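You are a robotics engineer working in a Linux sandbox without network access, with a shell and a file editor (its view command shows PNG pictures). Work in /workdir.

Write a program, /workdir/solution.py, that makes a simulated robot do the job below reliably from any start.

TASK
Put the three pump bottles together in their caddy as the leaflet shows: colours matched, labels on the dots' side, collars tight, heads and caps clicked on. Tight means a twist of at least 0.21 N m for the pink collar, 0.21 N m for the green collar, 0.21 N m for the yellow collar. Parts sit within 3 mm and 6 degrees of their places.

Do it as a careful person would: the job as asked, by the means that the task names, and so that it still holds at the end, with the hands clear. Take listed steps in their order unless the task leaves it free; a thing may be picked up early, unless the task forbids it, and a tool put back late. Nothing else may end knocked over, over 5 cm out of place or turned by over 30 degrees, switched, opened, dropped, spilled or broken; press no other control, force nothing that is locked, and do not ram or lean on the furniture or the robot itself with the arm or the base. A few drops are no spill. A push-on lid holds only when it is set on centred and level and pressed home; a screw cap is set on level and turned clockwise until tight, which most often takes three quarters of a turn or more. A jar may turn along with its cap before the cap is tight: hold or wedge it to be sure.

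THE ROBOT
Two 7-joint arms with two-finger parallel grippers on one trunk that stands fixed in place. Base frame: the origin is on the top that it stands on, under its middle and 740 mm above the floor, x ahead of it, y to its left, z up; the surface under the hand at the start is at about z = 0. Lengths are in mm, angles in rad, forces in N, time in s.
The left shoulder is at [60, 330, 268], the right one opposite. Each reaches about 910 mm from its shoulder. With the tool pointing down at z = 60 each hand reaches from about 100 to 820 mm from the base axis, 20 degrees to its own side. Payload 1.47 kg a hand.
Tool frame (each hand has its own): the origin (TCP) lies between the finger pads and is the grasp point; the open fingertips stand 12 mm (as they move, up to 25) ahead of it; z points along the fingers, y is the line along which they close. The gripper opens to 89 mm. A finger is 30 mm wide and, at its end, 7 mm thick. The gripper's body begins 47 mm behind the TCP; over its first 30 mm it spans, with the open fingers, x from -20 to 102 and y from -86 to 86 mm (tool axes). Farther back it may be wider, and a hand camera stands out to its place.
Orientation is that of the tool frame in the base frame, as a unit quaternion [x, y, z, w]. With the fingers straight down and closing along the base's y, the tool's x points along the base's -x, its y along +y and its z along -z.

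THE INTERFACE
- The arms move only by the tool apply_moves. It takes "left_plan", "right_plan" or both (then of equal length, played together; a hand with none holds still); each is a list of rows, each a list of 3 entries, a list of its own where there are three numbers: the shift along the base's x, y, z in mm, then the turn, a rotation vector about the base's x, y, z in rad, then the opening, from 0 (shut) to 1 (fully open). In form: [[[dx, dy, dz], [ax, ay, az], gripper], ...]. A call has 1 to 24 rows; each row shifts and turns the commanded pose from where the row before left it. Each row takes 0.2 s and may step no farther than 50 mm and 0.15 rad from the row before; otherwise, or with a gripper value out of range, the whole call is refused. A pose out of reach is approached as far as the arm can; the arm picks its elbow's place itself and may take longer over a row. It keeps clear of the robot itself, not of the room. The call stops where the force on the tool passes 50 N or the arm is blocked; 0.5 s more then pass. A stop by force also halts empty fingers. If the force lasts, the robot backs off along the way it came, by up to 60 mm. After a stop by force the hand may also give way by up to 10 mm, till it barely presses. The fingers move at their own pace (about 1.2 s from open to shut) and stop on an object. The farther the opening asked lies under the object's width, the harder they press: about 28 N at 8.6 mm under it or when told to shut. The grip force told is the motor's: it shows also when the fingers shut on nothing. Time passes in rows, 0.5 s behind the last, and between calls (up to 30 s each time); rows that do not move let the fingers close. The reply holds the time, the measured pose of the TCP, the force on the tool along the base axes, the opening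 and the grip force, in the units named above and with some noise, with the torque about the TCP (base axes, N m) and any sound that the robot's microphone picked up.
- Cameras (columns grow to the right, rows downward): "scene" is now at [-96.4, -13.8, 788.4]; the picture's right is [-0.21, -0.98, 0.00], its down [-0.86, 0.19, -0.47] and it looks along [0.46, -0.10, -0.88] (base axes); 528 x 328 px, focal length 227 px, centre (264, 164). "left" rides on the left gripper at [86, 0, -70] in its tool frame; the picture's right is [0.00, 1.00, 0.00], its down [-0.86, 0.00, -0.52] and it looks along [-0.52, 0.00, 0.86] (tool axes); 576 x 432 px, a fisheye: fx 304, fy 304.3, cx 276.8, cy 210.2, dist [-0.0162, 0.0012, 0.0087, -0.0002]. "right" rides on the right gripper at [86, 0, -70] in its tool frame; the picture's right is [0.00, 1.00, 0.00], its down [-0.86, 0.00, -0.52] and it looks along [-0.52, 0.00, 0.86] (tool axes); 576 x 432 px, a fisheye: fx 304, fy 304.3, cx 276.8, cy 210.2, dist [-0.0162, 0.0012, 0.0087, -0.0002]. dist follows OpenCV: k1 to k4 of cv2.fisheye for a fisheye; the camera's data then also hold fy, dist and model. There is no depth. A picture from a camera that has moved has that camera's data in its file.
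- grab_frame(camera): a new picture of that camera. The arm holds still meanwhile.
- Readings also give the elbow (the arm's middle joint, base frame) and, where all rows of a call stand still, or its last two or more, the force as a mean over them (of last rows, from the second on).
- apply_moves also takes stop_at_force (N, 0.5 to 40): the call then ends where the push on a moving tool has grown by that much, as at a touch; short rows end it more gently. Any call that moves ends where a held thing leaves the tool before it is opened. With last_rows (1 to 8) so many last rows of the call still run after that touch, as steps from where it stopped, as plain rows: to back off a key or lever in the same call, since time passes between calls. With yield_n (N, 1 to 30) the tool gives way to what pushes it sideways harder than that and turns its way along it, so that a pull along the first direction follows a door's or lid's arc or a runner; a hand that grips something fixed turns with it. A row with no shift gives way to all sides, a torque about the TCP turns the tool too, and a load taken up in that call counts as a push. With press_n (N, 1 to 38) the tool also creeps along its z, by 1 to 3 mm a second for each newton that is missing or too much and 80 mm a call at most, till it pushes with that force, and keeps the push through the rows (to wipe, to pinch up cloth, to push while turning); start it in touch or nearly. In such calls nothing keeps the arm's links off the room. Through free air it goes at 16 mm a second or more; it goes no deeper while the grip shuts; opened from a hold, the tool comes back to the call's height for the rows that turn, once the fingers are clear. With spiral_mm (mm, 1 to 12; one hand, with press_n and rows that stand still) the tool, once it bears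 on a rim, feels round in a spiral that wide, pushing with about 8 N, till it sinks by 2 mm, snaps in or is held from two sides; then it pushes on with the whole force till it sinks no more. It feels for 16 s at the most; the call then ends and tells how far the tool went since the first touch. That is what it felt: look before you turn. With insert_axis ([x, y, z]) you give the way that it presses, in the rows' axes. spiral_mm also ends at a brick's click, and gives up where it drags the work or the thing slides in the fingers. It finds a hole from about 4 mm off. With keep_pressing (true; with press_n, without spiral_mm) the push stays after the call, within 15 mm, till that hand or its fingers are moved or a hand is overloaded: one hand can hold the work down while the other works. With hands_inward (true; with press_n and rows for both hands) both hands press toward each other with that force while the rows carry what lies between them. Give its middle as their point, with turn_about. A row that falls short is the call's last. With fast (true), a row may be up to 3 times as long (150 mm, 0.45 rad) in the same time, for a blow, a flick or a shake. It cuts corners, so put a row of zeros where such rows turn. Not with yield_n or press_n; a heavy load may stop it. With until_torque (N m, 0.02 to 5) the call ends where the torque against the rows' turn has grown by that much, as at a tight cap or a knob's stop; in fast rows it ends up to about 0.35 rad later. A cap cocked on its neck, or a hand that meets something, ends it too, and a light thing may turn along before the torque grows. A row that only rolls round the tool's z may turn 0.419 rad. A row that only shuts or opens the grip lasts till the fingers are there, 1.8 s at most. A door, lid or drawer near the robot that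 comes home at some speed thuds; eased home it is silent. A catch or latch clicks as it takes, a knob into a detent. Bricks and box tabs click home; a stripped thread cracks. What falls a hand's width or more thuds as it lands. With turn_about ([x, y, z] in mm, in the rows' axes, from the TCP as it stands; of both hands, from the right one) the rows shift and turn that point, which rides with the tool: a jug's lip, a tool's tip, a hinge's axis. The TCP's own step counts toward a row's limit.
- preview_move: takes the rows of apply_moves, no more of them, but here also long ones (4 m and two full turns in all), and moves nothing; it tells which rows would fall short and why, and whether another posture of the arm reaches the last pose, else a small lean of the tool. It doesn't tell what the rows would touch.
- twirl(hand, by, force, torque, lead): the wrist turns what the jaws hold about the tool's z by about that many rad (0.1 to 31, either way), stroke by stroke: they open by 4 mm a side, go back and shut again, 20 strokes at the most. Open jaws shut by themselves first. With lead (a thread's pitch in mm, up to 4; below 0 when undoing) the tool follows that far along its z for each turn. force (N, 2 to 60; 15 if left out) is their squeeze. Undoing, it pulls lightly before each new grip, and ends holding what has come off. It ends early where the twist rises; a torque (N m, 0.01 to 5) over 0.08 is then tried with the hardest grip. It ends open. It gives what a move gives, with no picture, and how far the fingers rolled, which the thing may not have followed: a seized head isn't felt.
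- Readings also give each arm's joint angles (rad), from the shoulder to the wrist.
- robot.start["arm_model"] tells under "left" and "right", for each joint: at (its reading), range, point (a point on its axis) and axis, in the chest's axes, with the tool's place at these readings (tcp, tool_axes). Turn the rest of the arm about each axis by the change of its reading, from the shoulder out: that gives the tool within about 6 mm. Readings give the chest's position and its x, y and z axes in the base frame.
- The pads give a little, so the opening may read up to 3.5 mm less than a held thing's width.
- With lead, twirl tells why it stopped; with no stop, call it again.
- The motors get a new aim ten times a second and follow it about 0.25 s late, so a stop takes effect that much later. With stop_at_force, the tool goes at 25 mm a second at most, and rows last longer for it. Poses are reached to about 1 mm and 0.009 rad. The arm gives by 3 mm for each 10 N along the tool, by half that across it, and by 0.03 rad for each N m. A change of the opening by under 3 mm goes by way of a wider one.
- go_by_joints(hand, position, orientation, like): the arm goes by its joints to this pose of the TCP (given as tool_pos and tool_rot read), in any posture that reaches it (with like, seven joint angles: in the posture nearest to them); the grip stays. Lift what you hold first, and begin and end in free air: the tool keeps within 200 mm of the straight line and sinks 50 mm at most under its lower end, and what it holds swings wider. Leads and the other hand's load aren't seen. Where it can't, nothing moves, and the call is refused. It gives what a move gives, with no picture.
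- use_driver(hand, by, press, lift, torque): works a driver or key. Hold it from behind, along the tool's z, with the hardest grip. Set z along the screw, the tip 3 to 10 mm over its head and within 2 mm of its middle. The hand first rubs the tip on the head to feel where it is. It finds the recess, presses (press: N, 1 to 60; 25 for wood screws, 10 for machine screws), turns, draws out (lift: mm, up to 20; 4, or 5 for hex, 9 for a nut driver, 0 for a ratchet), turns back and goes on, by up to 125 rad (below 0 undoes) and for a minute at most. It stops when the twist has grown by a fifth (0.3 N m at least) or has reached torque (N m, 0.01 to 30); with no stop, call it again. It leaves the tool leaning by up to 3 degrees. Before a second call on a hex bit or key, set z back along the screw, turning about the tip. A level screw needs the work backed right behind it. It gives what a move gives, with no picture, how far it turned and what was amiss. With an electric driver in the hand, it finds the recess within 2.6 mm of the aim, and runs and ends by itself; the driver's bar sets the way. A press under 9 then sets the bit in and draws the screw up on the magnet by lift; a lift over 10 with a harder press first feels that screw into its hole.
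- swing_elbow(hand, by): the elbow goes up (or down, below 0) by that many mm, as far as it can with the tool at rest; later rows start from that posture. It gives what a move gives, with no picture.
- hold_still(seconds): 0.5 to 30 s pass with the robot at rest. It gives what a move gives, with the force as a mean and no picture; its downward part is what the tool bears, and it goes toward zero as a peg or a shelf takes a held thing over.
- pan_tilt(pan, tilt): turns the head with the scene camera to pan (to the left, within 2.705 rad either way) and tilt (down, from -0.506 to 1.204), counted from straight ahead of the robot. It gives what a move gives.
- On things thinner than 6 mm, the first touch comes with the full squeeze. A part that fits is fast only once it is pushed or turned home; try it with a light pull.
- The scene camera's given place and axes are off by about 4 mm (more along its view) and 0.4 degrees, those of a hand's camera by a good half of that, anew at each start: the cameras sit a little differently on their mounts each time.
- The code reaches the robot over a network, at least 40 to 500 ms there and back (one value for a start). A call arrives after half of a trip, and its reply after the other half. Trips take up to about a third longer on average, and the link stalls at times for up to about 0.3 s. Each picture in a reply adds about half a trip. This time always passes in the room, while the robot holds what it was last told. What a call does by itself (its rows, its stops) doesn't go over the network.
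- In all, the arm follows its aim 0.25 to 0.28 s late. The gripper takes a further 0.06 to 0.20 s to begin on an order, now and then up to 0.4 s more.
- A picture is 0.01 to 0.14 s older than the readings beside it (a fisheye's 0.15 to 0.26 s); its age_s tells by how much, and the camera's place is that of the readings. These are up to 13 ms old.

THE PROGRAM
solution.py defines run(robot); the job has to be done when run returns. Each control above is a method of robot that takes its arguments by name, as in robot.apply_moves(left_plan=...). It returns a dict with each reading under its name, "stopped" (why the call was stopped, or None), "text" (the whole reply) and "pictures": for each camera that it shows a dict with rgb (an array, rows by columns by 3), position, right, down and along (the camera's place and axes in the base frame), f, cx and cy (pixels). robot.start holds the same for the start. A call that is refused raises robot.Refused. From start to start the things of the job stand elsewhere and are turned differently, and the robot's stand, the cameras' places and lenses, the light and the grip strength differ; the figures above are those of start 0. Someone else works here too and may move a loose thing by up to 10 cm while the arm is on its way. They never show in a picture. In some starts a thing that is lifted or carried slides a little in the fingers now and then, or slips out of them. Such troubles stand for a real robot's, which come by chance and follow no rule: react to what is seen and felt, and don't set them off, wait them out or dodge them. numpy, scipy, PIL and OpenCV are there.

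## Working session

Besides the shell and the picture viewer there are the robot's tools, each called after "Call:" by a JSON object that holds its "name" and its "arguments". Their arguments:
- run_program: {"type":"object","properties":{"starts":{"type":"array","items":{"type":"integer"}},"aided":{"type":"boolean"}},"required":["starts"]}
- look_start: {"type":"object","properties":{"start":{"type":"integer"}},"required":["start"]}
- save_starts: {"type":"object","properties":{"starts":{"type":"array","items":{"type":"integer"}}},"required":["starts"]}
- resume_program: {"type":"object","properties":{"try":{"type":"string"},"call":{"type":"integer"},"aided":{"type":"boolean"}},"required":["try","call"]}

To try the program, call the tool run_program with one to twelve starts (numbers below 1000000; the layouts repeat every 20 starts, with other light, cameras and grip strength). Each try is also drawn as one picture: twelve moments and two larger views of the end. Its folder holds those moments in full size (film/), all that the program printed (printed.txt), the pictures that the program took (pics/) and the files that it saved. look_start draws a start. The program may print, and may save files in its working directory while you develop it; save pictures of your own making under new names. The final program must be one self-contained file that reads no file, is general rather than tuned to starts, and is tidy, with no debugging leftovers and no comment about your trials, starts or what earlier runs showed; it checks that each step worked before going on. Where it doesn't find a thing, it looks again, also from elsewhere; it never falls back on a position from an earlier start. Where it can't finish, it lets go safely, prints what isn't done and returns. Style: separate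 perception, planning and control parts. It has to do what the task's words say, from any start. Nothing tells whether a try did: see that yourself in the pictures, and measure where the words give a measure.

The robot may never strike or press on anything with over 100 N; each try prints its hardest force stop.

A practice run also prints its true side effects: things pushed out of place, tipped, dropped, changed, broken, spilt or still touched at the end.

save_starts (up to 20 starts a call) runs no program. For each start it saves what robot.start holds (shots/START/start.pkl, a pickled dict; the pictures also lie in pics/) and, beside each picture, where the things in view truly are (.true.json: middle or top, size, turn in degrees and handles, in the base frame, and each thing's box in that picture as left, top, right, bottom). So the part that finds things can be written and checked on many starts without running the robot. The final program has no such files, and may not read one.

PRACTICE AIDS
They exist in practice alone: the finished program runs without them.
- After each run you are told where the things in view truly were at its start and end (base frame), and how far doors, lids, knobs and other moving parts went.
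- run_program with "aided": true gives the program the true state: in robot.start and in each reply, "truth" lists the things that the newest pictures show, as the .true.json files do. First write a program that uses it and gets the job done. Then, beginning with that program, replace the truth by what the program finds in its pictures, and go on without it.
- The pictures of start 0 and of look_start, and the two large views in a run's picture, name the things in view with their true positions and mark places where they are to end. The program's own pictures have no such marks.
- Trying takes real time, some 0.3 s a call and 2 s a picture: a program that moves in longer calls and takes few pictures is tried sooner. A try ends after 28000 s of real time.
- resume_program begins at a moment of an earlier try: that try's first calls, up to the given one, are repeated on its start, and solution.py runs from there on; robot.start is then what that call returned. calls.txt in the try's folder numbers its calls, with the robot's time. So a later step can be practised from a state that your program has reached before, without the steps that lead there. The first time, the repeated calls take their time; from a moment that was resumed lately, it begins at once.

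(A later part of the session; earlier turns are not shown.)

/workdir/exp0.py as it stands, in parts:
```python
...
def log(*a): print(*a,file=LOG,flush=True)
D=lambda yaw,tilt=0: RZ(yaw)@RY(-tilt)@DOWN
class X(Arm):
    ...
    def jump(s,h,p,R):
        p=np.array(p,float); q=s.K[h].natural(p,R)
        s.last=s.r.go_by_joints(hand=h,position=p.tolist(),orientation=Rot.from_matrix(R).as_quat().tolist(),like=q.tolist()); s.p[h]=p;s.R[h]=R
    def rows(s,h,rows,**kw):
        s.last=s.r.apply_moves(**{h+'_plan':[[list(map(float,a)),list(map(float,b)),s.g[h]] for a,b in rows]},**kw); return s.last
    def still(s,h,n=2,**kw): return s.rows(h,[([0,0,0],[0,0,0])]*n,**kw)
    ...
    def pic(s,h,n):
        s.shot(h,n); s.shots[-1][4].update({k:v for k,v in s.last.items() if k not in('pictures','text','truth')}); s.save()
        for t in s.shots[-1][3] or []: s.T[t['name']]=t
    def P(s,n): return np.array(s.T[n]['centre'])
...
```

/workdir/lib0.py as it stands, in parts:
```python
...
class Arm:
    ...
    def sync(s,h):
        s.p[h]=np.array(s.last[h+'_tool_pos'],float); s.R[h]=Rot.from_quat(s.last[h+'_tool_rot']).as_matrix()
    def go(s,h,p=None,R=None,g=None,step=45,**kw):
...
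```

```bash
cd /workdir && cat lib0.py kin0.py exp0.py > solution.py; cat >> solution.py <<'E'
def run(robot):
    A=X(robot); Z=np.array([0,0,1.]); h='right'; O=[0,0,0]
    def err(): 
        w=Rot.from_matrix(Rot.from_quat(A.last[h+'_tool_rot']).as_matrix()@A.R[h].T).as_rotvec()
        return '%s%s'%(np.round(A.last[h+'_tool_pos']-A.p[h],1),np.round(w*1000).astype(int))
    A.jump('left',[400,330,300],D(0)); A.jump(h,[300,-300,250],D(-1))
    log('jump',err())
    for p,y in(([395,-75,200],0),([250,-150,200],-1.5),([420,-60,200],-.5)):
        A.go(h,p,D(y)); o=[err()]
        for n in(1,1,2,5,10): A.still(h,n); o.append(err())
        log('settle',*o)
        for d in([.5,0,0],[.5,0,0],[.5,0,0],[-.5,0,0],[-.5,0,0],[-.5,0,0],[0,1,0],[0,1,0],[0,-1,0],[0,-1,0],[0,0,-2],[0,0,-2],[0,0,-2],[0,0,-2],[0,0,-2],[0,0,2],[0,0,2]):
            A.rows(h,[(d,O),(O,O)]); A.p[h]=A.p[h]+d; log('  step',d,err())
        for k in range(2):
            A.go(h,A.p[h]+Z*20); A.still(h); e0=err(); A.go(h,A.p[h]-Z*20,step=4); e1=err(); A.still(h); log('updown',e0,e1,err())
        q=A.last[h+'_joint angles']; t=A.last['time_s']
        A.last=robot.go_by_joints(hand=h,position=A.p[h].tolist(),orientation=Rot.from_matrix(A.R[h]).as_quat().tolist(),like=q); log('gbj',err(),A.last['time_s']-t)
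E
```

```text
(no output)
```

Call:
{"name": "run_program", "arguments": {"starts": [15]}}

```text
start 15: the program ran to its end; ended at 117 s after 98 calls; force stops 0; side effects: none; picture: runs/009_start15/film.png
truly, at the start (base frame, mm): bottle caddy middle [395.0, 0.0, 20.0], turned -90.0 degrees; pink bottle middle [128.0, 426.0, 53.0], turned -38.0 degrees; pink pump middle [463.0, -360.0, 83.0], turned -90.0 degrees; green bottle middle [641.0, 333.0, 53.0], turned -74.0 degrees; green pump middle [463.0, -220.0, 83.0], turned -90.0 degrees; yellow bottle middle [488.0, 320.0, 61.0], turned 162.0 degrees; yellow pump middle [463.0, -290.0, 83.0], turned -90.0 degrees; pink collar middle [183.0, -349.0, 9.0], turned 71.0 degrees; pink pump head middle [208.0, -62.0, 8.0], turned 161.0 degrees; pink travel cap middle [218.0, 120.0, 32.0], turned -92.0 degrees; green collar middle [422.0, -445.0, 9.0], turned -82.0 degrees; green pump head middle [385.0, -187.0, 16.0], turned -101.0 degrees; green travel cap middle [473.0, 120.0, 32.0], turned 104.0 degrees; yellow collar middle [291.0, -49.0, 9.0], turned -139.0 degrees; yellow pump head middle [222.0, -130.0, 8.0], turned 138.0 degrees; yellow travel cap middle [299.0, 114.0, 32.0], turned 19.0 degrees
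truly, at the end (base frame, mm): bottle caddy middle [395.0, 0.0, 20.0], turned -90.0 degrees; pink bottle middle [128.0, 426.0, 53.0], turned -38.0 degrees; pink pump middle [463.0, -360.0, 83.0], turned -90.0 degrees; green bottle middle [641.0, 333.0, 53.0], turned -74.0 degrees; green pump middle [463.0, -220.0, 83.0], turned -90.0 degrees; yellow bottle middle [488.0, 320.0, 61.0], turned 162.0 degrees; yellow pump middle [463.0, -290.0, 83.0], turned -90.0 degrees; pink collar middle [183.0, -349.0, 9.0], turned 71.0 degrees; pink pump head middle [208.0, -62.0, 8.0], turned 161.0 degrees; pink travel cap middle [218.0, 120.0, 32.0], turned -92.0 degrees; green collar middle [422.0, -445.0, 9.0], turned -82.0 degrees; green pump head middle [385.0, -187.0, 16.0], turned -101.0 degrees; green travel cap middle [473.0, 120.0, 32.0], turned 104.0 degrees; yellow collar middle [291.0, -49.0, 9.0], turned -139.0 degrees; yellow pump head middle [222.0, -130.0, 8.0], turned 138.0 degrees; yellow travel cap middle [299.0, 114.0, 32.0], turned 19.0 degrees
```

```bash
cd /workdir; cat runs/009*/log.txt | sed 's/  */ /g'
```

```text
jump [-0.2 0. 0.4][ 3 -4 -3]
settle [-1.5 0.5 -0.2][-2 4 2] [-1.5 -0.2 0.1][0 2 0] [-1.4 -0.2 0.1][0 2 0] [-1.4 -0.2 0.1][0 2 0] [-1.4 -0.2 0.1][0 2 0] [-1.5 -0.2 0.1][0 2 0]
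 step [0.5, 0, 0] [-0.8 -0.2 0. ][0 2 0]
 step [0.5, 0, 0] [-0.1 0.1 0.2][0 2 0]
 step [0.5, 0, 0] [0.4 0.3 0.6][0 4 0]
 step [-0.5, 0, 0] [-0.3 0.1 0.7][0 2 0]
 step [-0.5, 0, 0] [0.3 0. 0.7][0 2 0]
 step [-0.5, 0, 0] [0.8 0. 0.7][0 2 0]
 step [0, 1, 0] [0.8 0. 0.7][0 2 0]
 step [0, 1, 0] [0.6 0.2 0.8][0 2 0]
 step [0, -1, 0] [0.6 1.1 0.8][0 2 0]
 step [0, -1, 0] [ 0.8 -0.1 0.8][0 2 0]
 step [0, 0, -2] [ 0.8 -0.2 0.1][0 2 0]
 step [0, 0, -2] [ 0.8 -0.3 0.2][0 2 0]
 step [0, 0, -2] [ 0.4 -0.4 1. ][0 2 0]
 step [0, 0, -2] [ 0.2 -0.5 0.3][0 4 0]
 step [0, 0, -2] [ 0.6 -0.3 -1. ][0 2 0]
 step [0, 0, 2] [ 0.4 -0.5 0. ][0 2 0]
 step [0, 0, 2] [0.6 0.6 0.9][0 2 0]
updown [0.9 2.2 1.3][0 2 0] [0. 0. 0.3][-2 4 0] [-0.2 0. 0.4][0 2 0]
updown [2.6 0. 1.3][0 2 0] [1. 0.4 0.9][0 2 0] [1. 0.4 0.9][0 2 0]
gbj [ 0. 0. -0.4][-2 4 0] 0.8999999999999986
settle [-0.7 0.6 -0.7][ 0 -6 -4] [-0.4 0.8 -0.5][ 0 -3 -1] [-0.4 0.7 -0.6][ 0 -3 -1] [-0.4 0.7 -0.5][ 0 -3 -1] [-0.4 0.7 -0.5][ 0 -3 -1] [-0.4 0.7 -0.5][ 0 -3 -1]
 step [0.5, 0, 0] [-0.9 0.7 -0.5][ 0 -3 -1]
 step [0.5, 0, 0] [-0.4 0.7 -0.6][ 0 -3 -1]
 step [0.5, 0, 0] [-1. 0.7 -0.7][ 0 -3 -1]
 step [-0.5, 0, 0] [ 0.9 0.8 -0.5][ 0 -3 -1]
 step [-0.5, 0, 0] [ 0.4 0.6 -0.7][ 0 -3 -1]
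 step [-0.5, 0, 0] [ 0.9 0.6 -0.6][ 0 -3 -1]
 step [0, 1, 0] [-0.3 -0.3 -0.7][ 0 -3 -1]
 step [0, 1, 0] [-0.3 0.7 -0.5][ 0 -3 -1]
 step [0, -1, 0] [-0.2 0.7 -0.7][ 0 -3 -1]
 step [0, -1, 0] [-1.4 0.2 -0.8][ 0 -3 -1]
 step [0, 0, -2] [-0.1 1.5 0.3][ 0 -3 -1]
 step [0, 0, -2] [-0.3 0.3 0. ][ 0 -3 -1]
 step [0, 0, -2] [-0.4 0.2 -0.6][ 0 -3 -1]
 step [0, 0, -2] [-0.5 1.2 -0.6][ 0 -3 -1]
 step [0, 0, -2] [-0.4 0.3 -0.6][ 0 -3 -1]
 step [0, 0, 2] [-0.7 1.1 -0.5][ 0 -3 -1]
 step [0, 0, 2] [-0.7 0.9 -0.3][ 0 -3 -1]
updown [-1. 0.9 -0.9][ 0 -3 -1] [-1.2 0.1 0.1][ 0 -3 -1] [-1.1 0.2 0.4][ 0 -3 -1]
updown [-0.1 -0.5 -0.4][ 0 -3 -1] [-0.7 0.4 0. ][ 0 -3 -1] [-0.5 0.4 0.3][ 0 -3 -1]
gbj [-0.6 0.4 0.2][ 0 -3 -1] 0.7999999999999972
settle [-0.2 -1.4 -0.8][-2 -1 -3] [-0.6 -1.4 -0.8][-3 -3 -5] [-0.6 -1.4 -0.8][-3 -3 -5] [-0.6 -1.4 -0.8][-3 -3 -5] [-0.6 -1.4 -0.8][-3 -3 -5] [-0.6 -1.4 -0.8][-3 -3 -5]
 step [0.5, 0, 0] [-0.1 -1.5 -0.7][-3 -3 -5]
 step [0.5, 0, 0] [-0.6 -1.5 -0.6][-3 -3 -5]
 step [0.5, 0, 0] [-0.3 -0.5 0.1][-3 -3 -5]
 step [-0.5, 0, 0] [-1. -0.4 0.2][-3 -3 -5]
 step [-0.5, 0, 0] [-0.5 -0.5 0.1][-3 -3 -5]
 step [-0.5, 0, 0] [ 0. -0.5 0.1][-3 -3 -5]
 step [0, 1, 0] [ 0.1 -0.5 0.1][-3 -3 -5]
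 step [0, 1, 0] [ 0. -0.3 0.3][-3 -3 -5]
 step [0, -1, 0] [-1. 0.6 1. ][-3 -3 -5]
 step [0, -1, 0] [-0.8 -0.5 0. ][-3 -3 -5]
 step [0, 0, -2] [-1. -0.5 0.2][-3 -3 -5]
 step [0, 0, -2] [-0.5 -0.4 -1.2][-3 -3 -5]
 step [0, 0, -2] [-0.8 -0.5 -0.1][-3 -3 -5]
 step [0, 0, -2] [-0.7 -0.2 -0.4][-3 -3 -5]
 step [0, 0, -2] [-0.5 -0.3 -1.6][-3 -3 -5]
 step [0, 0, 2] [-0.3 -0.3 -0.2][-3 -3 -5]
 step [0, 0, 2] [-0.4 -0.1 -0.3][-3 -3 -5]
updown [0.1 0.2 0.9][-2 0 -5] [ 0.4 -0.9 0.3][-2 0 -5] [ 0.3 -0.8 0.5][-2 0 -5]
updown [0.8 0.8 0.1][-2 0 -5] [ 0.7 -1.3 0.5][-2 0 -5] [ 0.6 -1.3 0.8][-2 0 -5]
gbj [ 0.1 0. -0.4][-2 0 -5] 0.9000000000000057
```

```bash
cd /workdir && cat lib0.py kin0.py exp0.py > solution.py; cat >> solution.py <<'E'
SURVEY=[(430,-100,-0.1),(330,-160,-1.2),(520,-330,-2.2),(400,-520,-1.9),(210,-560,-3.3),(230,-130,-3.3),(420,-330,1.57)]
def run(robot):
    A=X(robot); Z=np.array([0,0,1.]); O=[0,0,0]
    up={h+'_plan':[[[0,0,(345-A.p[h][2])/4],O,1]]*4 for h in('left','right')}
    A.last=robot.apply_moves(**up)
    for h in('left','right'): A.sync(h)
    A.jump('left',[300,560,345],D(2.4))
    def j(h,p,y):
        try: A.jump(h,p,D(y)); return True
        except robot.Refused as e: log('refused',h,p,y,e)
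    for h,s in(('right',1),('left',-1)):
        for i,(x,y,a) in enumerate(SURVEY):
            if j(h,[x,y*s,345],a*s): A.still(h,1); A.pic(h,'s%s%d'%(h[0],i)); log(h,i,A.last['time_s'],A.last[h+'_joint angles'])
        c=A.P('bottle caddy'); b=np.arctan2(c[1]+330*s,c[0]-60)
        for i,a in enumerate((1.9,3.14,4.4)):
            a=b+a*s; p=np.array([c[0],c[1],185])+30*np.array([np.cos(a),np.sin(a),0])
            if i==0: j(h,[p[0],p[1],300],a)
            A.go(h,p,D(a)); A.still(h,2); A.pic(h,'c%s%d'%(h[0],i))
        for n in ([k+' pump head' for k in('pink','green','yellow')] if s==1 else ['yellow travel cap']):
            if n not in A.T: continue
            c=A.P(n); r=np.hypot(c[0]-60,c[1]+330*s)
            if r<200 or (c[0]>450 and abs(c[1])<330): continue
            a=np.arctan2(c[1]+330*s,c[0]-60)+1.57*s
            A.go(h,A.p[h]*[1,1,0]+Z*300); p=c*[1,1,0]+Z*185
            if not j(h,p+Z*115,a): continue
            A.go(h,p); A.still(h,2); A.pic(h,n+'0'); A.go(h,p+70*np.array([np.cos(a),np.sin(a),0])); A.still(h,2); A.pic(h,n+'1')
        A.go(h,A.p[h]*[1,1,0]+Z*345); j(h,[300,-560*s,345],-2.4*s)
    log([t for n,t in A.T.items() if n.split()[0] not in('pink','green','yellow')])
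    pickle.dump(A.T,open('truth.pkl','wb'))
E
```

```text
(no output)
```

Call:
{"name": "run_program", "arguments": {"starts": [100,101,103,104,105,106,110,111,112,113,117,119], "aided": true}}

```text
start 100: the program ran to its end; ended at 134 s after 92 calls; force stops 0; side effects: none; picture: runs/010_start100/film.png
truly, at the start (base frame, mm): bottle caddy middle [344.0, -35.0, 20.0], turned -179.0 degrees; pink bottle middle [353.0, 59.0, 61.0], turned -163.0 degrees; pink pump middle [448.0, -461.0, 83.0], turned -90.0 degrees; green bottle middle [605.0, 148.0, 53.0], turned 63.0 degrees; green pump middle [449.0, -321.0, 83.0], turned -90.0 degrees; yellow bottle middle [390.0, 182.0, 61.0], turned -113.0 degrees; yellow pump middle [448.0, -391.0, 83.0], turned -90.0 degrees; pink collar middle [422.0, -208.0, 9.0], turned -14.0 degrees; pink pump head middle [568.0, -396.0, 8.0], turned -151.0 degrees; pink travel cap middle [192.0, 303.0, 32.0], turned -38.0 degrees; green collar middle [436.0, -268.0, 17.0], turned 33.0 degrees; green pump head middle [152.0, -468.0, 8.0], turned -163.0 degrees; green travel cap middle [528.0, 141.0, 32.0], turned -129.0 degrees; yellow collar middle [325.0, -123.0, 9.0], turned 24.0 degrees; yellow pump head middle [330.0, -202.0, 8.0], turned 178.0 degrees; yellow travel cap middle [412.0, 374.0, 32.0], turned 88.0 degrees
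truly, at the end (base frame, mm): bottle caddy middle [344.0, -35.0, 20.0], turned -179.0 degrees; pink bottle middle [353.0, 59.0, 61.0], turned -163.0 degrees; pink pump middle [448.0, -461.0, 83.0], turned -90.0 degrees; green bottle middle [605.0, 148.0, 53.0], turned 63.0 degrees; green pump middle [449.0, -321.0, 83.0], turned -90.0 degrees; yellow bottle middle [390.0, 182.0, 61.0], turned -113.0 degrees; yellow pump middle [448.0, -391.0, 83.0], turned -90.0 degrees; pink collar middle [422.0, -208.0, 9.0], turned -14.0 degrees; pink pump head middle [568.0, -396.0, 8.0], turned -151.0 degrees; pink travel cap middle [192.0, 303.0, 32.0], turned -38.0 degrees; green collar middle [436.0, -268.0, 17.0], turned 33.0 degrees; green pump head middle [152.0, -468.0, 8.0], turned -163.0 degrees; green travel cap middle [528.0, 141.0, 32.0], turned -129.0 degrees; yellow collar middle [325.0, -123.0, 9.0], turned 24.0 degrees; yellow pump head middle [330.0, -202.0, 8.0], turned 178.0 degrees; yellow travel cap middle [412.0, 374.0, 32.0], turned 88.0 degrees

start 101: the program ran to its end; ended at 120 s after 84 calls; force stops 0; side effects: none; picture: runs/010_start101/film.png
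truly, at the start (base frame, mm): bottle caddy middle [395.0, 0.0, 20.0], turned -90.0 degrees; pink bottle middle [410.0, 166.0, 61.0], turned 162.0 degrees; pink pump middle [463.0, -360.0, 83.0], turned -90.0 degrees; green bottle middle [583.0, 348.0, 53.0], turned 5.0 degrees; green pump middle [463.0, -220.0, 83.0], turned -90.0 degrees; yellow bottle middle [262.0, 448.0, 53.0], turned -180.0 degrees; yellow pump middle [463.0, -290.0, 83.0], turned -90.0 degrees; pink collar middle [252.0, 16.0, 9.0], turned -23.0 degrees; pink pump head middle [338.0, -331.0, 16.0], turned -174.0 degrees; pink travel cap middle [253.0, -53.0, 32.0], turned 155.0 degrees; green collar middle [180.0, -366.0, 9.0], turned 179.0 degrees; green pump head middle [464.0, -13.0, 8.0], turned -58.0 degrees; green travel cap middle [122.0, 122.0, 32.0], turned 36.0 degrees; yellow collar middle [260.0, -296.0, 17.0], turned -101.0 degrees; yellow pump head middle [367.0, -288.0, 16.0], turned -118.0 degrees; yellow travel cap middle [194.0, 317.0, 19.0], turned 88.0 degrees
truly, at the end (base frame, mm): bottle caddy middle [395.0, 0.0, 20.0], turned -90.0 degrees; pink bottle middle [410.0, 166.0, 61.0], turned 162.0 degrees; pink pump middle [463.0, -360.0, 83.0], turned -90.0 degrees; green bottle middle [583.0, 348.0, 53.0], turned 5.0 degrees; green pump middle [463.0, -220.0, 83.0], turned -90.0 degrees; yellow bottle middle [262.0, 448.0, 53.0], turned -180.0 degrees; yellow pump middle [463.0, -290.0, 83.0], turned -90.0 degrees; pink collar middle [252.0, 16.0, 9.0], turned -23.0 degrees; pink pump head middle [338.0, -331.0, 16.0], turned -174.0 degrees; pink travel cap middle [253.0, -53.0, 32.0], turned 155.0 degrees; green collar middle [180.0, -366.0, 9.0], turned 179.0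 degrees; green pump head middle [464.0, -13.0, 8.0], turned -58.0 degrees; green travel cap middle [122.0, 122.0, 32.0], turned 36.0 degrees; yellow collar middle [260.0, -296.0, 17.0], turned -101.0 degrees; yellow pump head middle [367.0, -288.0, 16.0], turned -118.0 degrees; yellow travel cap middle [194.0, 317.0, 19.0], turned 88.0 degrees

start 103: the program ran to its end; ended at 123 s after 76 calls; force stops 0; side effects: none; picture: runs/010_start103/film.png
truly, at the start (base frame, mm): bottle caddy middle [317.0, -128.0, 20.0], turned 42.0 degrees; pink bottle middle [317.0, 199.0, 61.0], turned -22.0 degrees; pink pump middle [397.0, -513.0, 83.0], turned -83.0 degrees; green bottle middle [337.0, 358.0, 53.0], turned -162.0 degrees; green pump middle [380.0, -374.0, 83.0], turned -83.0 degrees; yellow bottle middle [385.0, 65.0, 61.0], turned -33.0 degrees; yellow pump middle [389.0, -443.0, 83.0], turned -83.0 degrees; pink collar middle [293.0, -510.0, 17.0], turned -152.0 degrees; pink pump head middle [175.0, -369.0, 16.0], turned -90.0 degrees; pink travel cap middle [92.0, 9.0, 32.0], turned 16.0 degrees; green collar middle [282.0, -354.0, 17.0], turned 27.0 degrees; green pump head middle [165.0, -496.0, 7.0], turned -69.0 degrees; green travel cap middle [335.0, 297.0, 36.0], turned 91.0 degrees; yellow collar middle [311.0, -287.0, 9.0], turned 103.0 degrees; yellow pump head middle [164.0, -221.0, 8.0], turned -118.0 degrees; yellow travel cap middle [301.0, 84.0, 40.0], turned -168.0 degrees
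truly, at the end (base frame, mm): bottle caddy middle [317.0, -128.0, 20.0], turned 42.0 degrees; pink bottle middle [317.0, 199.0, 61.0], turned -22.0 degrees; pink pump middle [397.0, -513.0, 83.0], turned -83.0 degrees; green bottle middle [337.0, 358.0, 53.0], turned -162.0 degrees; green pump middle [380.0, -374.0, 83.0], turned -83.0 degrees; yellow bottle middle [385.0, 65.0, 61.0], turned -33.0 degrees; yellow pump middle [389.0, -443.0, 83.0], turned -83.0 degrees; pink collar middle [293.0, -510.0, 17.0], turned -152.0 degrees; pink pump head middle [175.0, -369.0, 16.0], turned -90.0 degrees; pink travel cap middle [92.0, 9.0, 32.0], turned 16.0 degrees; green collar middle [282.0, -354.0, 17.0], turned 27.0 degrees; green pump head middle [165.0, -496.0, 7.0], turned -69.0 degrees; green travel cap middle [335.0, 297.0, 36.0], turned 91.0 degrees; yellow collar middle [311.0, -287.0, 9.0], turned 103.0 degrees; yellow pump head middle [164.0, -221.0, 8.0], turned -118.0 degrees; yellow travel cap middle [301.0, 84.0, 40.0], turned -168.0 degrees

start 104: the program ran to its end; ended at 129 s after 92 calls; force stops 0; side effects: none; picture: runs/010_start104/film.png
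truly, at the start (base frame, mm): bottle caddy middle [350.0, -21.0, 20.0], turned -133.0 degrees; pink bottle middle [608.0, 368.0, 53.0], turned -87.0 degrees; pink pump middle [463.0, -360.0, 83.0], turned -90.0 degrees; green bottle middle [169.0, 270.0, 23.0], turned -75.0 degrees; green pump middle [463.0, -220.0, 83.0], turned -90.0 degrees; yellow bottle middle [183.0, 144.0, 53.0], turned -179.0 degrees; yellow pump middle [463.0, -290.0, 83.0], turned -90.0 degrees; pink collar middle [518.0, -333.0, 9.0], turned -53.0 degrees; pink pump head middle [436.0, -453.0, 8.0], turned -141.0 degrees; pink travel cap middle [280.0, 389.0, 40.0], turned -3.0 degrees; green collar middle [176.0, -213.0, 9.0], turned -56.0 degrees; green pump head middle [487.0, -25.0, 8.0], turned 3.0 degrees; green travel cap middle [421.0, 141.0, 32.0], turned 45.0 degrees; yellow collar middle [342.0, -189.0, 17.0], turned 103.0 degrees; yellow pump head middle [391.0, -248.0, 16.0], turned 80.0 degrees; yellow travel cap middle [370.0, 426.0, 40.0], turned -61.0 degrees
truly, at the end (base frame, mm): bottle caddy middle [350.0, -21.0, 20.0], turned -133.0 degrees; pink bottle middle [608.0, 368.0, 53.0], turned -87.0 degrees; pink pump middle [463.0, -360.0, 83.0], turned -90.0 degrees; green bottle middle [169.0, 270.0, 23.0], turned -75.0 degrees; green pump middle [463.0, -220.0, 83.0], turned -90.0 degrees; yellow bottle middle [183.0, 144.0, 53.0], turned -179.0 degrees; yellow pump middle [463.0, -290.0, 83.0], turned -90.0 degrees; pink collar middle [518.0, -333.0, 9.0], turned -53.0 degrees; pink pump head middle [436.0, -453.0, 8.0], turned -141.0 degrees; pink travel cap middle [280.0, 389.0, 40.0], turned -3.0 degrees; green collar middle [176.0, -213.0, 9.0], turned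 -56.0 degrees; green pump head middle [487.0, -25.0, 8.0], turned 3.0 degrees; green travel cap middle [421.0, 141.0, 32.0], turned 45.0 degrees; yellow collar middle [342.0, -189.0, 17.0], turned 103.0 degrees; yellow pump head middle [391.0, -248.0, 16.0], turned 80.0 degrees; yellow travel cap middle [370.0, 426.0, 40.0], turned -61.0 degrees

start 105: the program ran to its end; ended at 105 s after 84 calls; force stops 0; side effects: none; picture: runs/010_start105/film.png
truly, at the start (base frame, mm): bottle caddy middle [183.0, -105.0, 20.0], turned -16.0 degrees; pink bottle middle [174.0, 313.0, 61.0], turned 130.0 degrees; pink pump middle [363.0, -410.0, 83.0], turned -90.0 degrees; green bottle middle [85.0, 161.0, 53.0], turned -118.0 degrees; green pump middle [363.0, -270.0, 83.0], turned -90.0 degrees; yellow bottle middle [370.0, 411.0, 23.0], turned -59.0 degrees; yellow pump middle [363.0, -340.0, 83.0], turned -90.0 degrees; pink collar middle [95.0, -418.0, 9.0], turned -11.0 degrees; pink pump head middle [68.0, -225.0, 8.0], turned -95.0 degrees; pink travel cap middle [255.0, 31.0, 32.0], turned 154.0 degrees; green collar middle [305.0, -331.0, 17.0], turned -3.0 degrees; green pump head middle [303.0, -261.0, 16.0], turned -103.0 degrees; green travel cap middle [353.0, 61.0, 32.0], turned 78.0 degrees; yellow collar middle [192.0, -398.0, 17.0], turned -63.0 degrees; yellow pump head middle [140.0, -211.0, 7.0], turned -136.0 degrees; yellow travel cap middle [96.0, 14.0, 32.0], turned 36.0 degrees
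truly, at the end (base frame, mm): bottle caddy middle [183.0, -105.0, 20.0], turned -16.0 degrees; pink bottle middle [174.0, 313.0, 61.0], turned 130.0 degrees; pink pump middle [363.0, -410.0, 83.0], turned -90.0 degrees; green bottle middle [85.0, 161.0, 53.0], turned -118.0 degrees; green pump middle [363.0, -270.0, 83.0], turned -90.0 degrees; yellow bottle middle [370.0, 411.0, 23.0], turned -59.0 degrees; yellow pump middle [363.0, -340.0, 83.0], turned -90.0 degrees; pink collar middle [95.0, -418.0, 9.0], turned -11.0 degrees; pink pump head middle [68.0, -225.0, 8.0], turned -95.0 degrees; pink travel cap middle [255.0, 31.0, 32.0], turned 154.0 degrees; green collar middle [305.0, -331.0, 17.0], turned -3.0 degrees; green pump head middle [303.0, -261.0, 16.0], turned -103.0 degrees; green travel cap middle [353.0, 61.0, 32.0], turned 78.0 degrees; yellow collar middle [192.0, -398.0, 17.0], turned -63.0 degrees; yellow pump head middle [140.0, -211.0, 7.0], turned -136.0 degrees; yellow travel cap middle [96.0, 14.0, 32.0], turned 36.0 degrees

start 106: the program ran to its end; ended at 125 s after 92 calls; force stops 0; side effects: none; picture: runs/010_start106/film.png
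truly, at the start (base frame, mm): bottle caddy middle [423.0, -2.0, 20.0], turned -111.0 degrees; pink bottle middle [185.0, 419.0, 53.0], turned -143.0 degrees; pink pump middle [435.0, -364.0, 83.0], turned -98.0 degrees; green bottle middle [556.0, 367.0, 23.0], turned -4.0 degrees; green pump middle [454.0, -226.0, 83.0], turned -98.0 degrees; yellow bottle middle [385.0, 232.0, 61.0], turned -29.0 degrees; yellow pump middle [444.0, -295.0, 83.0], turned -98.0 degrees; pink collar middle [525.0, -285.0, 9.0], turned -96.0 degrees; pink pump head middle [575.0, -258.0, 8.0], turned -107.0 degrees; pink travel cap middle [251.0, 206.0, 40.0], turned -42.0 degrees; green collar middle [376.0, -470.0, 9.0], turned 171.0 degrees; green pump head middle [279.0, -416.0, 8.0], turned -5.0 degrees; green travel cap middle [395.0, 349.0, 40.0], turned 1.0 degrees; yellow collar middle [243.0, 21.0, 9.0], turned 83.0 degrees; yellow pump head middle [274.0, -81.0, 8.0], turned 176.0 degrees; yellow travel cap middle [416.0, 475.0, 19.0], turned -98.0 degrees
truly, at the end (base frame, mm): bottle caddy middle [423.0, -2.0, 20.0], turned -111.0 degrees; pink bottle middle [185.0, 419.0, 53.0], turned -143.0 degrees; pink pump middle [435.0, -364.0, 83.0], turned -98.0 degrees; green bottle middle [556.0, 367.0, 23.0], turned -4.0 degrees; green pump middle [454.0, -226.0, 83.0], turned -98.0 degrees; yellow bottle middle [385.0, 232.0, 61.0], turned -29.0 degrees; yellow pump middle [444.0, -295.0, 83.0], turned -98.0 degrees; pink collar middle [525.0, -285.0, 9.0], turned -96.0 degrees; pink travel cap middle [251.0, 206.0, 40.0], turned -42.0 degrees; green collar middle [376.0, -470.0, 9.0], turned 171.0 degrees; green pump head middle [279.0, -416.0, 8.0], turned -5.0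 degrees; green travel cap middle [395.0, 349.0, 40.0], turned 1.0 degrees; yellow collar middle [243.0, 21.0, 9.0], turned 83.0 degrees; yellow pump head middle [274.0, -81.0, 8.0], turned 176.0 degrees; yellow travel cap middle [416.0, 475.0, 19.0], turned -98.0 degrees; bottle board middle [347.0, 307.0, 4.0], turned -89.0 degrees

start 110: the program ran to its end; ended at 87 s after 76 calls; force stops 0; side effects: none; picture: runs/010_start110/film.png
truly, at the start (base frame, mm): bottle caddy middle [191.0, -149.0, 20.0], turned -109.0 degrees; pink bottle middle [138.0, 254.0, 53.0], turned 46.0 degrees; pink pump middle [413.0, -510.0, 83.0], turned -90.0 degrees; green bottle middle [343.0, -88.0, 53.0], turned -73.0 degrees; green pump middle [413.0, -370.0, 83.0], turned -90.0 degrees; yellow bottle middle [544.0, 286.0, 53.0], turned -35.0 degrees; yellow pump middle [413.0, -440.0, 83.0], turned -90.0 degrees; pink collar middle [450.0, -632.0, 9.0], turned 36.0 degrees; pink pump head middle [57.0, -425.0, 8.0], turned -169.0 degrees; pink travel cap middle [280.0, 357.0, 32.0], turned -61.0 degrees; green collar middle [255.0, -618.0, 9.0], turned 42.0 degrees; green pump head middle [192.0, -307.0, 8.0], turned 77.0 degrees; green travel cap middle [209.0, 85.0, 40.0], turned 87.0 degrees; yellow collar middle [487.0, -403.0, 9.0], turned 114.0 degrees; yellow pump head middle [192.0, -345.0, 8.0], turned -98.0 degrees; yellow travel cap middle [418.0, -111.0, 32.0], turned 50.0 degrees
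truly, at the end (base frame, mm): bottle caddy middle [191.0, -149.0, 20.0], turned -109.0 degrees; pink bottle middle [138.0, 254.0, 53.0], turned 46.0 degrees; pink pump middle [413.0, -510.0, 83.0], turned -90.0 degrees; green bottle middle [343.0, -88.0, 53.0], turned -73.0 degrees; green pump middle [413.0, -370.0, 83.0], turned -90.0 degrees; yellow bottle middle [544.0, 286.0, 53.0], turned -35.0 degrees; yellow pump middle [413.0, -440.0, 83.0], turned -90.0 degrees; pink collar middle [450.0, -632.0, 9.0], turned 36.0 degrees; pink pump head middle [57.0, -425.0, 8.0], turned -169.0 degrees; pink travel cap middle [280.0, 357.0, 32.0], turned -61.0 degrees; green collar middle [255.0, -618.0, 9.0], turned 42.0 degrees; green pump head middle [192.0, -307.0, 8.0], turned 77.0 degrees; green travel cap middle [209.0, 85.0, 40.0], turned 87.0 degrees; yellow collar middle [487.0, -403.0, 9.0], turned 114.0 degrees; yellow pump head middle [192.0, -345.0, 8.0], turned -98.0 degrees; yellow travel cap middle [418.0, -111.0, 32.0], turned 50.0 degrees

start 111: the program ran to its end; ended at 119 s after 100 calls; force stops 0; side effects: none; picture: runs/010_start111/film.png
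truly, at the start (base frame, mm): bottle caddy middle [239.0, -184.0, 20.0], turned 164.0 degrees; pink bottle middle [151.0, 58.0, 23.0], turned -49.0 degrees; pink pump middle [413.0, -510.0, 83.0], turned -90.0 degrees; green bottle middle [429.0, -41.0, 53.0], turned 99.0 degrees; green pump middle [413.0, -370.0, 83.0], turned -90.0 degrees; yellow bottle middle [53.0, 215.0, 53.0], turned -164.0 degrees; yellow pump middle [413.0, -440.0, 83.0], turned -90.0 degrees; pink collar middle [172.0, -628.0, 9.0], turned 51.0 degrees; pink pump head middle [376.0, -593.0, 8.0], turned 145.0 degrees; pink travel cap middle [428.0, -163.0, 32.0], turned -162.0 degrees; green collar middle [159.0, -460.0, 9.0], turned -135.0 degrees; green pump head middle [365.0, -481.0, 16.0], turned -153.0 degrees; green travel cap middle [309.0, 326.0, 32.0], turned -6.0 degrees; yellow collar middle [543.0, -464.0, 9.0], turned -60.0 degrees; yellow pump head middle [306.0, -405.0, 16.0], turned -88.0 degrees; yellow travel cap middle [324.0, -63.0, 32.0], turned -164.0 degrees
truly, at the end (base frame, mm): bottle caddy middle [239.0, -184.0, 20.0], turned 164.0 degrees; pink bottle middle [151.0, 58.0, 23.0], turned -49.0 degrees; pink pump middle [413.0, -510.0, 83.0], turned -90.0 degrees; green bottle middle [429.0, -41.0, 53.0], turned 99.0 degrees; green pump middle [413.0, -370.0, 83.0], turned -90.0 degrees; yellow bottle middle [53.0, 215.0, 53.0], turned -164.0 degrees; yellow pump middle [413.0, -440.0, 83.0], turned -90.0 degrees; pink collar middle [172.0, -628.0, 9.0], turned 51.0 degrees; pink pump head middle [376.0, -593.0, 8.0], turned 145.0 degrees; pink travel cap middle [428.0, -163.0, 32.0], turned -162.0 degrees; green collar middle [159.0, -460.0, 9.0],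 turned -135.0 degrees; green pump head middle [365.0, -481.0, 16.0], turned -153.0 degrees; green travel cap middle [309.0, 326.0, 32.0], turned -6.0 degrees; yellow collar middle [543.0, -464.0, 9.0], turned -60.0 degrees; yellow pump head middle [306.0, -405.0, 16.0], turned -88.0 degrees; yellow travel cap middle [324.0, -63.0, 32.0], turned -164.0 degrees

start 112: the program ran to its end; ended at 132 s after 92 calls; force stops 0; side effects: none; picture: runs/010_start112/film.png
truly, at the start (base frame, mm): bottle caddy middle [387.0, -8.0, 20.0], turned -86.0 degrees; pink bottle middle [204.0, 432.0, 53.0], turned 33.0 degrees; pink pump middle [463.0, -360.0, 83.0], turned -90.0 degrees; green bottle middle [357.0, 208.0, 61.0], turned -69.0 degrees; green pump middle [463.0, -220.0, 83.0], turned -90.0 degrees; yellow bottle middle [425.0, 124.0, 51.0], turned 56.0 degrees; yellow pump middle [463.0, -290.0, 83.0], turned -90.0 degrees; pink collar middle [210.0, -422.0, 9.0], turned 13.0 degrees; pink pump head middle [414.0, -360.0, 16.0], turned -179.0 degrees; pink travel cap middle [377.0, 484.0, 32.0], turned 70.0 degrees; green collar middle [243.0, -96.0, 9.0], turned 81.0 degrees; green pump head middle [255.0, -211.0, 16.0], turned -132.0 degrees; green travel cap middle [267.0, 133.0, 32.0], turned -56.0 degrees; yellow collar middle [469.0, -39.0, 9.0], turned -61.0 degrees; yellow pump head middle [536.0, -287.0, 8.0], turned 115.0 degrees; yellow travel cap middle [219.0, 29.0, 32.0], turned -83.0 degrees
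truly, at the end (base frame, mm): bottle caddy middle [387.0, -8.0, 20.0], turned -86.0 degrees; pink pump middle [463.0, -360.0, 83.0], turned -90.0 degrees; green bottle middle [357.0, 208.0, 61.0], turned -69.0 degrees; green pump middle [463.0, -220.0, 83.0], turned -90.0 degrees; yellow bottle middle [425.0, 124.0, 51.0], turned 56.0 degrees; yellow pump middle [463.0, -290.0, 83.0], turned -90.0 degrees; pink collar middle [210.0, -422.0, 9.0], turned 13.0 degrees; pink pump head middle [414.0, -360.0, 16.0], turned -179.0 degrees; pink travel cap middle [377.0, 484.0, 32.0], turned 70.0 degrees; green collar middle [243.0, -96.0, 9.0], turned 81.0 degrees; green pump head middle [255.0, -211.0, 16.0], turned -132.0 degrees; green travel cap middle [267.0, 133.0, 32.0], turned -56.0 degrees; yellow collar middle [469.0, -39.0, 9.0], turned -61.0 degrees; yellow pump head middle [536.0, -287.0, 8.0], turned 115.0 degrees; yellow travel cap middle [219.0, 29.0, 32.0], turned -83.0 degrees; pump board middle [375.0, -290.0, 58.0], turned -90.0 degrees

start 113: the program ran to its end; ended at 129 s after 100 calls; force stops 0; side effects: none; picture: runs/010_start113/film.png
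truly, at the start (base frame, mm): bottle caddy middle [206.0, -54.0, 20.0], turned 20.0 degrees; pink bottle middle [419.0, 286.0, 61.0], turned 69.0 degrees; pink pump middle [356.0, -472.0, 83.0], turned -98.0 degrees; green bottle middle [358.0, 374.0, 23.0], turned -16.0 degrees; green pump middle [376.0, -333.0, 83.0], turned -98.0 degrees; yellow bottle middle [519.0, 218.0, 53.0], turned -118.0 degrees; yellow pump middle [366.0, -402.0, 83.0], turned -98.0 degrees; pink collar middle [280.0, -445.0, 17.0], turned 37.0 degrees; pink pump head middle [496.0, -428.0, 8.0], turned -151.0 degrees; pink travel cap middle [405.0, -44.0, 32.0], turned 129.0 degrees; green collar middle [220.0, -245.0, 14.0], turned 52.0 degrees; green pump head middle [266.0, -321.0, 16.0], turned -123.0 degrees; green travel cap middle [71.0, 136.0, 32.0], turned 151.0 degrees; yellow collar middle [322.0, -184.0, 9.0], turned -125.0 degrees; yellow pump head middle [368.0, -280.0, 16.0], turned -170.0 degrees; yellow travel cap middle [147.0, 144.0, 32.0], turned -11.0 degrees
truly, at the end (base frame, mm): bottle caddy middle [206.0, -54.0, 20.0], turned 20.0 degrees; pink bottle middle [419.0, 286.0, 61.0], turned 69.0 degrees; pink pump middle [356.0, -472.0, 83.0], turned -98.0 degrees; green bottle middle [358.0, 374.0, 23.0], turned -16.0 degrees; green pump middle [376.0, -333.0, 83.0], turned -98.0 degrees; yellow bottle middle [519.0, 218.0, 53.0], turned -118.0 degrees; yellow pump middle [366.0, -402.0, 83.0], turned -98.0 degrees; pink collar middle [280.0, -445.0, 17.0], turned 37.0 degrees; pink pump head middle [496.0, -428.0, 8.0], turned -151.0 degrees; pink travel cap middle [405.0, -44.0, 32.0], turned 129.0 degrees; green collar middle [220.0, -245.0, 14.0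], turned 52.0 degrees; green pump head middle [266.0, -321.0, 16.0], turned -123.0 degrees; green travel cap middle [71.0, 136.0, 32.0], turned 151.0 degrees; yellow collar middle [322.0, -184.0, 9.0], turned -125.0 degrees; yellow pump head middle [368.0, -280.0, 16.0], turned -170.0 degrees; yellow travel cap middle [147.0, 144.0, 32.0], turned -11.0 degrees

start 117: the program ran to its end; ended at 111 s after 84 calls; force stops 0; side effects: none; picture: runs/010_start117/film.png
truly, at the start (base frame, mm): bottle caddy middle [323.0, -61.0, 20.0], turned -139.0 degrees; pink bottle middle [484.0, 337.0, 53.0], turned 109.0 degrees; pink pump middle [413.0, -410.0, 83.0], turned -90.0 degrees; green bottle middle [352.0, 450.0, 23.0], turned 89.0 degrees; green pump middle [413.0, -270.0, 83.0], turned -90.0 degrees; yellow bottle middle [316.0, 54.0, 23.0], turned 79.0 degrees; yellow pump middle [413.0, -340.0, 83.0], turned -90.0 degrees; pink collar middle [242.0, -257.0, 17.0], turned 53.0 degrees; pink pump head middle [136.0, -249.0, 8.0], turned -157.0 degrees; pink travel cap middle [99.0, 23.0, 32.0], turned 125.0 degrees; green collar middle [276.0, -543.0, 9.0], turned -173.0 degrees; green pump head middle [568.0, -368.0, 8.0], turned 179.0 degrees; green travel cap middle [242.0, 83.0, 32.0], turned 7.0 degrees; yellow collar middle [317.0, -343.0, 17.0], turned -71.0 degrees; yellow pump head middle [312.0, -271.0, 16.0], turned -144.0 degrees; yellow travel cap middle [561.0, 216.0, 32.0], turned 127.0 degrees
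truly, at the end (base frame, mm): bottle caddy middle [323.0, -61.0, 20.0], turned -139.0 degrees; pink bottle middle [484.0, 337.0, 53.0], turned 109.0 degrees; pink pump middle [413.0, -410.0, 83.0], turned -90.0 degrees; green bottle middle [352.0, 450.0, 23.0], turned 89.0 degrees; green pump middle [413.0, -270.0, 83.0], turned -90.0 degrees; yellow bottle middle [316.0, 54.0, 23.0], turned 79.0 degrees; yellow pump middle [413.0, -340.0, 83.0], turned -90.0 degrees; pink collar middle [242.0, -257.0, 17.0], turned 53.0 degrees; pink pump head middle [136.0, -249.0, 8.0], turned -157.0 degrees; pink travel cap middle [99.0, 23.0, 32.0], turned 125.0 degrees; green collar middle [276.0, -543.0, 9.0], turned -173.0 degrees; green pump head middle [568.0, -368.0, 8.0], turned 179.0 degrees; green travel cap middle [242.0, 83.0, 32.0], turned 7.0 degrees; yellow collar middle [317.0, -343.0, 17.0], turned -71.0 degrees; yellow pump head middle [312.0, -271.0, 16.0], turned -144.0 degrees; yellow travel cap middle [561.0, 216.0, 32.0], turned 127.0 degrees

start 119: the program ran to its end; ended at 110 s after 92 calls; force stops 0; side effects: none; picture: runs/010_start119/film.png
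truly, at the start (base frame, mm): bottle caddy middle [367.0, -158.0, 20.0], turned 167.0 degrees; pink bottle middle [537.0, 209.0, 53.0], turned 42.0 degrees; pink pump middle [463.0, -560.0, 83.0], turned -90.0 degrees; green bottle middle [227.0, 244.0, 53.0], turned 143.0 degrees; green pump middle [463.0, -420.0, 83.0], turned -90.0 degrees; yellow bottle middle [200.0, 89.0, 53.0], turned 24.0 degrees; yellow pump middle [463.0, -490.0, 83.0], turned -90.0 degrees; pink collar middle [404.0, -281.0, 9.0], turned 66.0 degrees; pink pump head middle [306.0, -285.0, 8.0], turned -2.0 degrees; pink travel cap middle [569.0, 86.0, 32.0], turned 155.0 degrees; green collar middle [415.0, -414.0, 17.0], turned -47.0 degrees; green travel cap middle [249.0, -52.0, 32.0], turned -29.0 degrees; yellow collar middle [334.0, -358.0, 15.0], turned 11.0 degrees; yellow pump head middle [363.0, -644.0, 8.0], turned 77.0 degrees; yellow travel cap middle [292.0, 137.0, 40.0], turned -46.0 degrees; bottle leaflet middle [612.0, -185.0, 133.0], turned -89.0 degrees
truly, at the end (base frame, mm): bottle caddy middle [367.0, -158.0, 20.0], turned 167.0 degrees; pink bottle middle [537.0, 209.0, 53.0], turned 42.0 degrees; pink pump middle [463.0, -560.0, 83.0], turned -90.0 degrees; green bottle middle [227.0, 244.0, 53.0], turned 143.0 degrees; green pump middle [463.0, -420.0, 83.0], turned -90.0 degrees; yellow bottle middle [200.0, 89.0, 53.0], turned 24.0 degrees; yellow pump middle [463.0, -490.0, 83.0], turned -90.0 degrees; pink collar middle [404.0, -281.0, 9.0], turned 66.0 degrees; pink pump head middle [306.0, -285.0, 8.0], turned -2.0 degrees; pink travel cap middle [569.0, 86.0, 32.0], turned 155.0 degrees; green collar middle [415.0, -414.0, 17.0], turned -47.0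 degrees; green pump head middle [102.0, -449.0, 8.0], turned -28.0 degrees; green travel cap middle [249.0, -52.0, 32.0], turned -29.0 degrees; yellow collar middle [334.0, -358.0, 15.0], turned 11.0 degrees; yellow pump head middle [363.0, -644.0, 8.0], turned 77.0 degrees; yellow travel cap middle [292.0, 137.0, 40.0], turned -46.0 degrees
```

```bash
cd /workdir; cat runs/*start100/log.txt | cut -c1-600; grep -h refused runs/010*/log.txt | cut -c1-250; ls runs
```

```text
right 0 7.5 [0.55, -0.145, 0.005, 1.864, 0.0, 1.422, -2.487]
right 1 11.2 [0.555, -0.539, 0.005, 2.204, 0.002, 1.475, -1.382]
right 2 14.1 [0.026, -0.066, -0.024, 1.78, -0.005, 1.424, -0.939]
right 3 17.5 [-0.471, -0.302, -0.035, 2.014, -0.007, 1.429, -1.742]
right 4 20.8 [-0.951, -0.691, -0.028, 2.297, -0.017, 1.538, -0.813]
right 5 25.1 [0.812, -0.738, 0.033, 2.327, 0.024, 1.552, 0.995]
right 6 29.9 [-0.007, -0.4, 0.005, 2.098, 0.002, 1.443, 1.569]
left 0 75.3 [0.522, -0.145, 0.028, 1.862, 0.009, 1.424, -2.494]
left 1 78.8 [0.559, -0.536, 0.0, 2.199, 0.003, 1.48, -1.384]
left 2 83.4 [0.023, -0.061, -0.021, 1.775, -0.003, 1.428, -0.941]
left 3 88.2 [-0.475, -0.298, -0.03, 2.011, -0.009, 1.433, -1.74]
left 4 91.6 [-0.953, -0.691, -0.023, 2.3, -0.019, 1.534, -0.812]
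left 5 95.9 [0.806, -0.733, 0.037, 2.321, 0.026, 1.555, 0.993]
left 6 100.7 [-0.002, -0.4, 0.002, 2.098, 0.0, 1.443, 1.569]
[{'name': 'bottle caddy', 'centre': [344.0, -35.0, 20.0], 'size': [228.0, 76.0, 40.0], 'yaw': -179.0, 'tilt': 0, 'foot_top_z': [0.0, 40.0]}, {'name': 'bottle leaflet', 'centre': [619.0, -129.0, 133.0], 'size': [420.0, 193.0, 265.0], 'yaw': -87.0, 'tilt': 0, 'foot_top_z': [0.0, 265.0]}, {'name': 'bottle board', 'centre': [362.0, 173.0, 4.0], 'size': [250.0, 240.0, 8.0], 'yaw': -90.0, 'tilt': 0, 'foot_top_z': [0.0, 8.0]}, {'name': 'pump board', 'centre': [360.0, -391.0, 58.0], 'size': [250.0, 240.0, 116.0], 'yaw': -90.0, 'tilt': 0, 'foot_top_z': [0.0, 116.0]}]
002_start1
003_start1
004_start15
005_start1
005_start15
006_start15
007_start15
008_start15
009_start15
010_start100
010_start101
010_start103
010_start104
010_start105
010_start106
010_start110
010_start111
010_start112
010_start113
010_start117
010_start119
```

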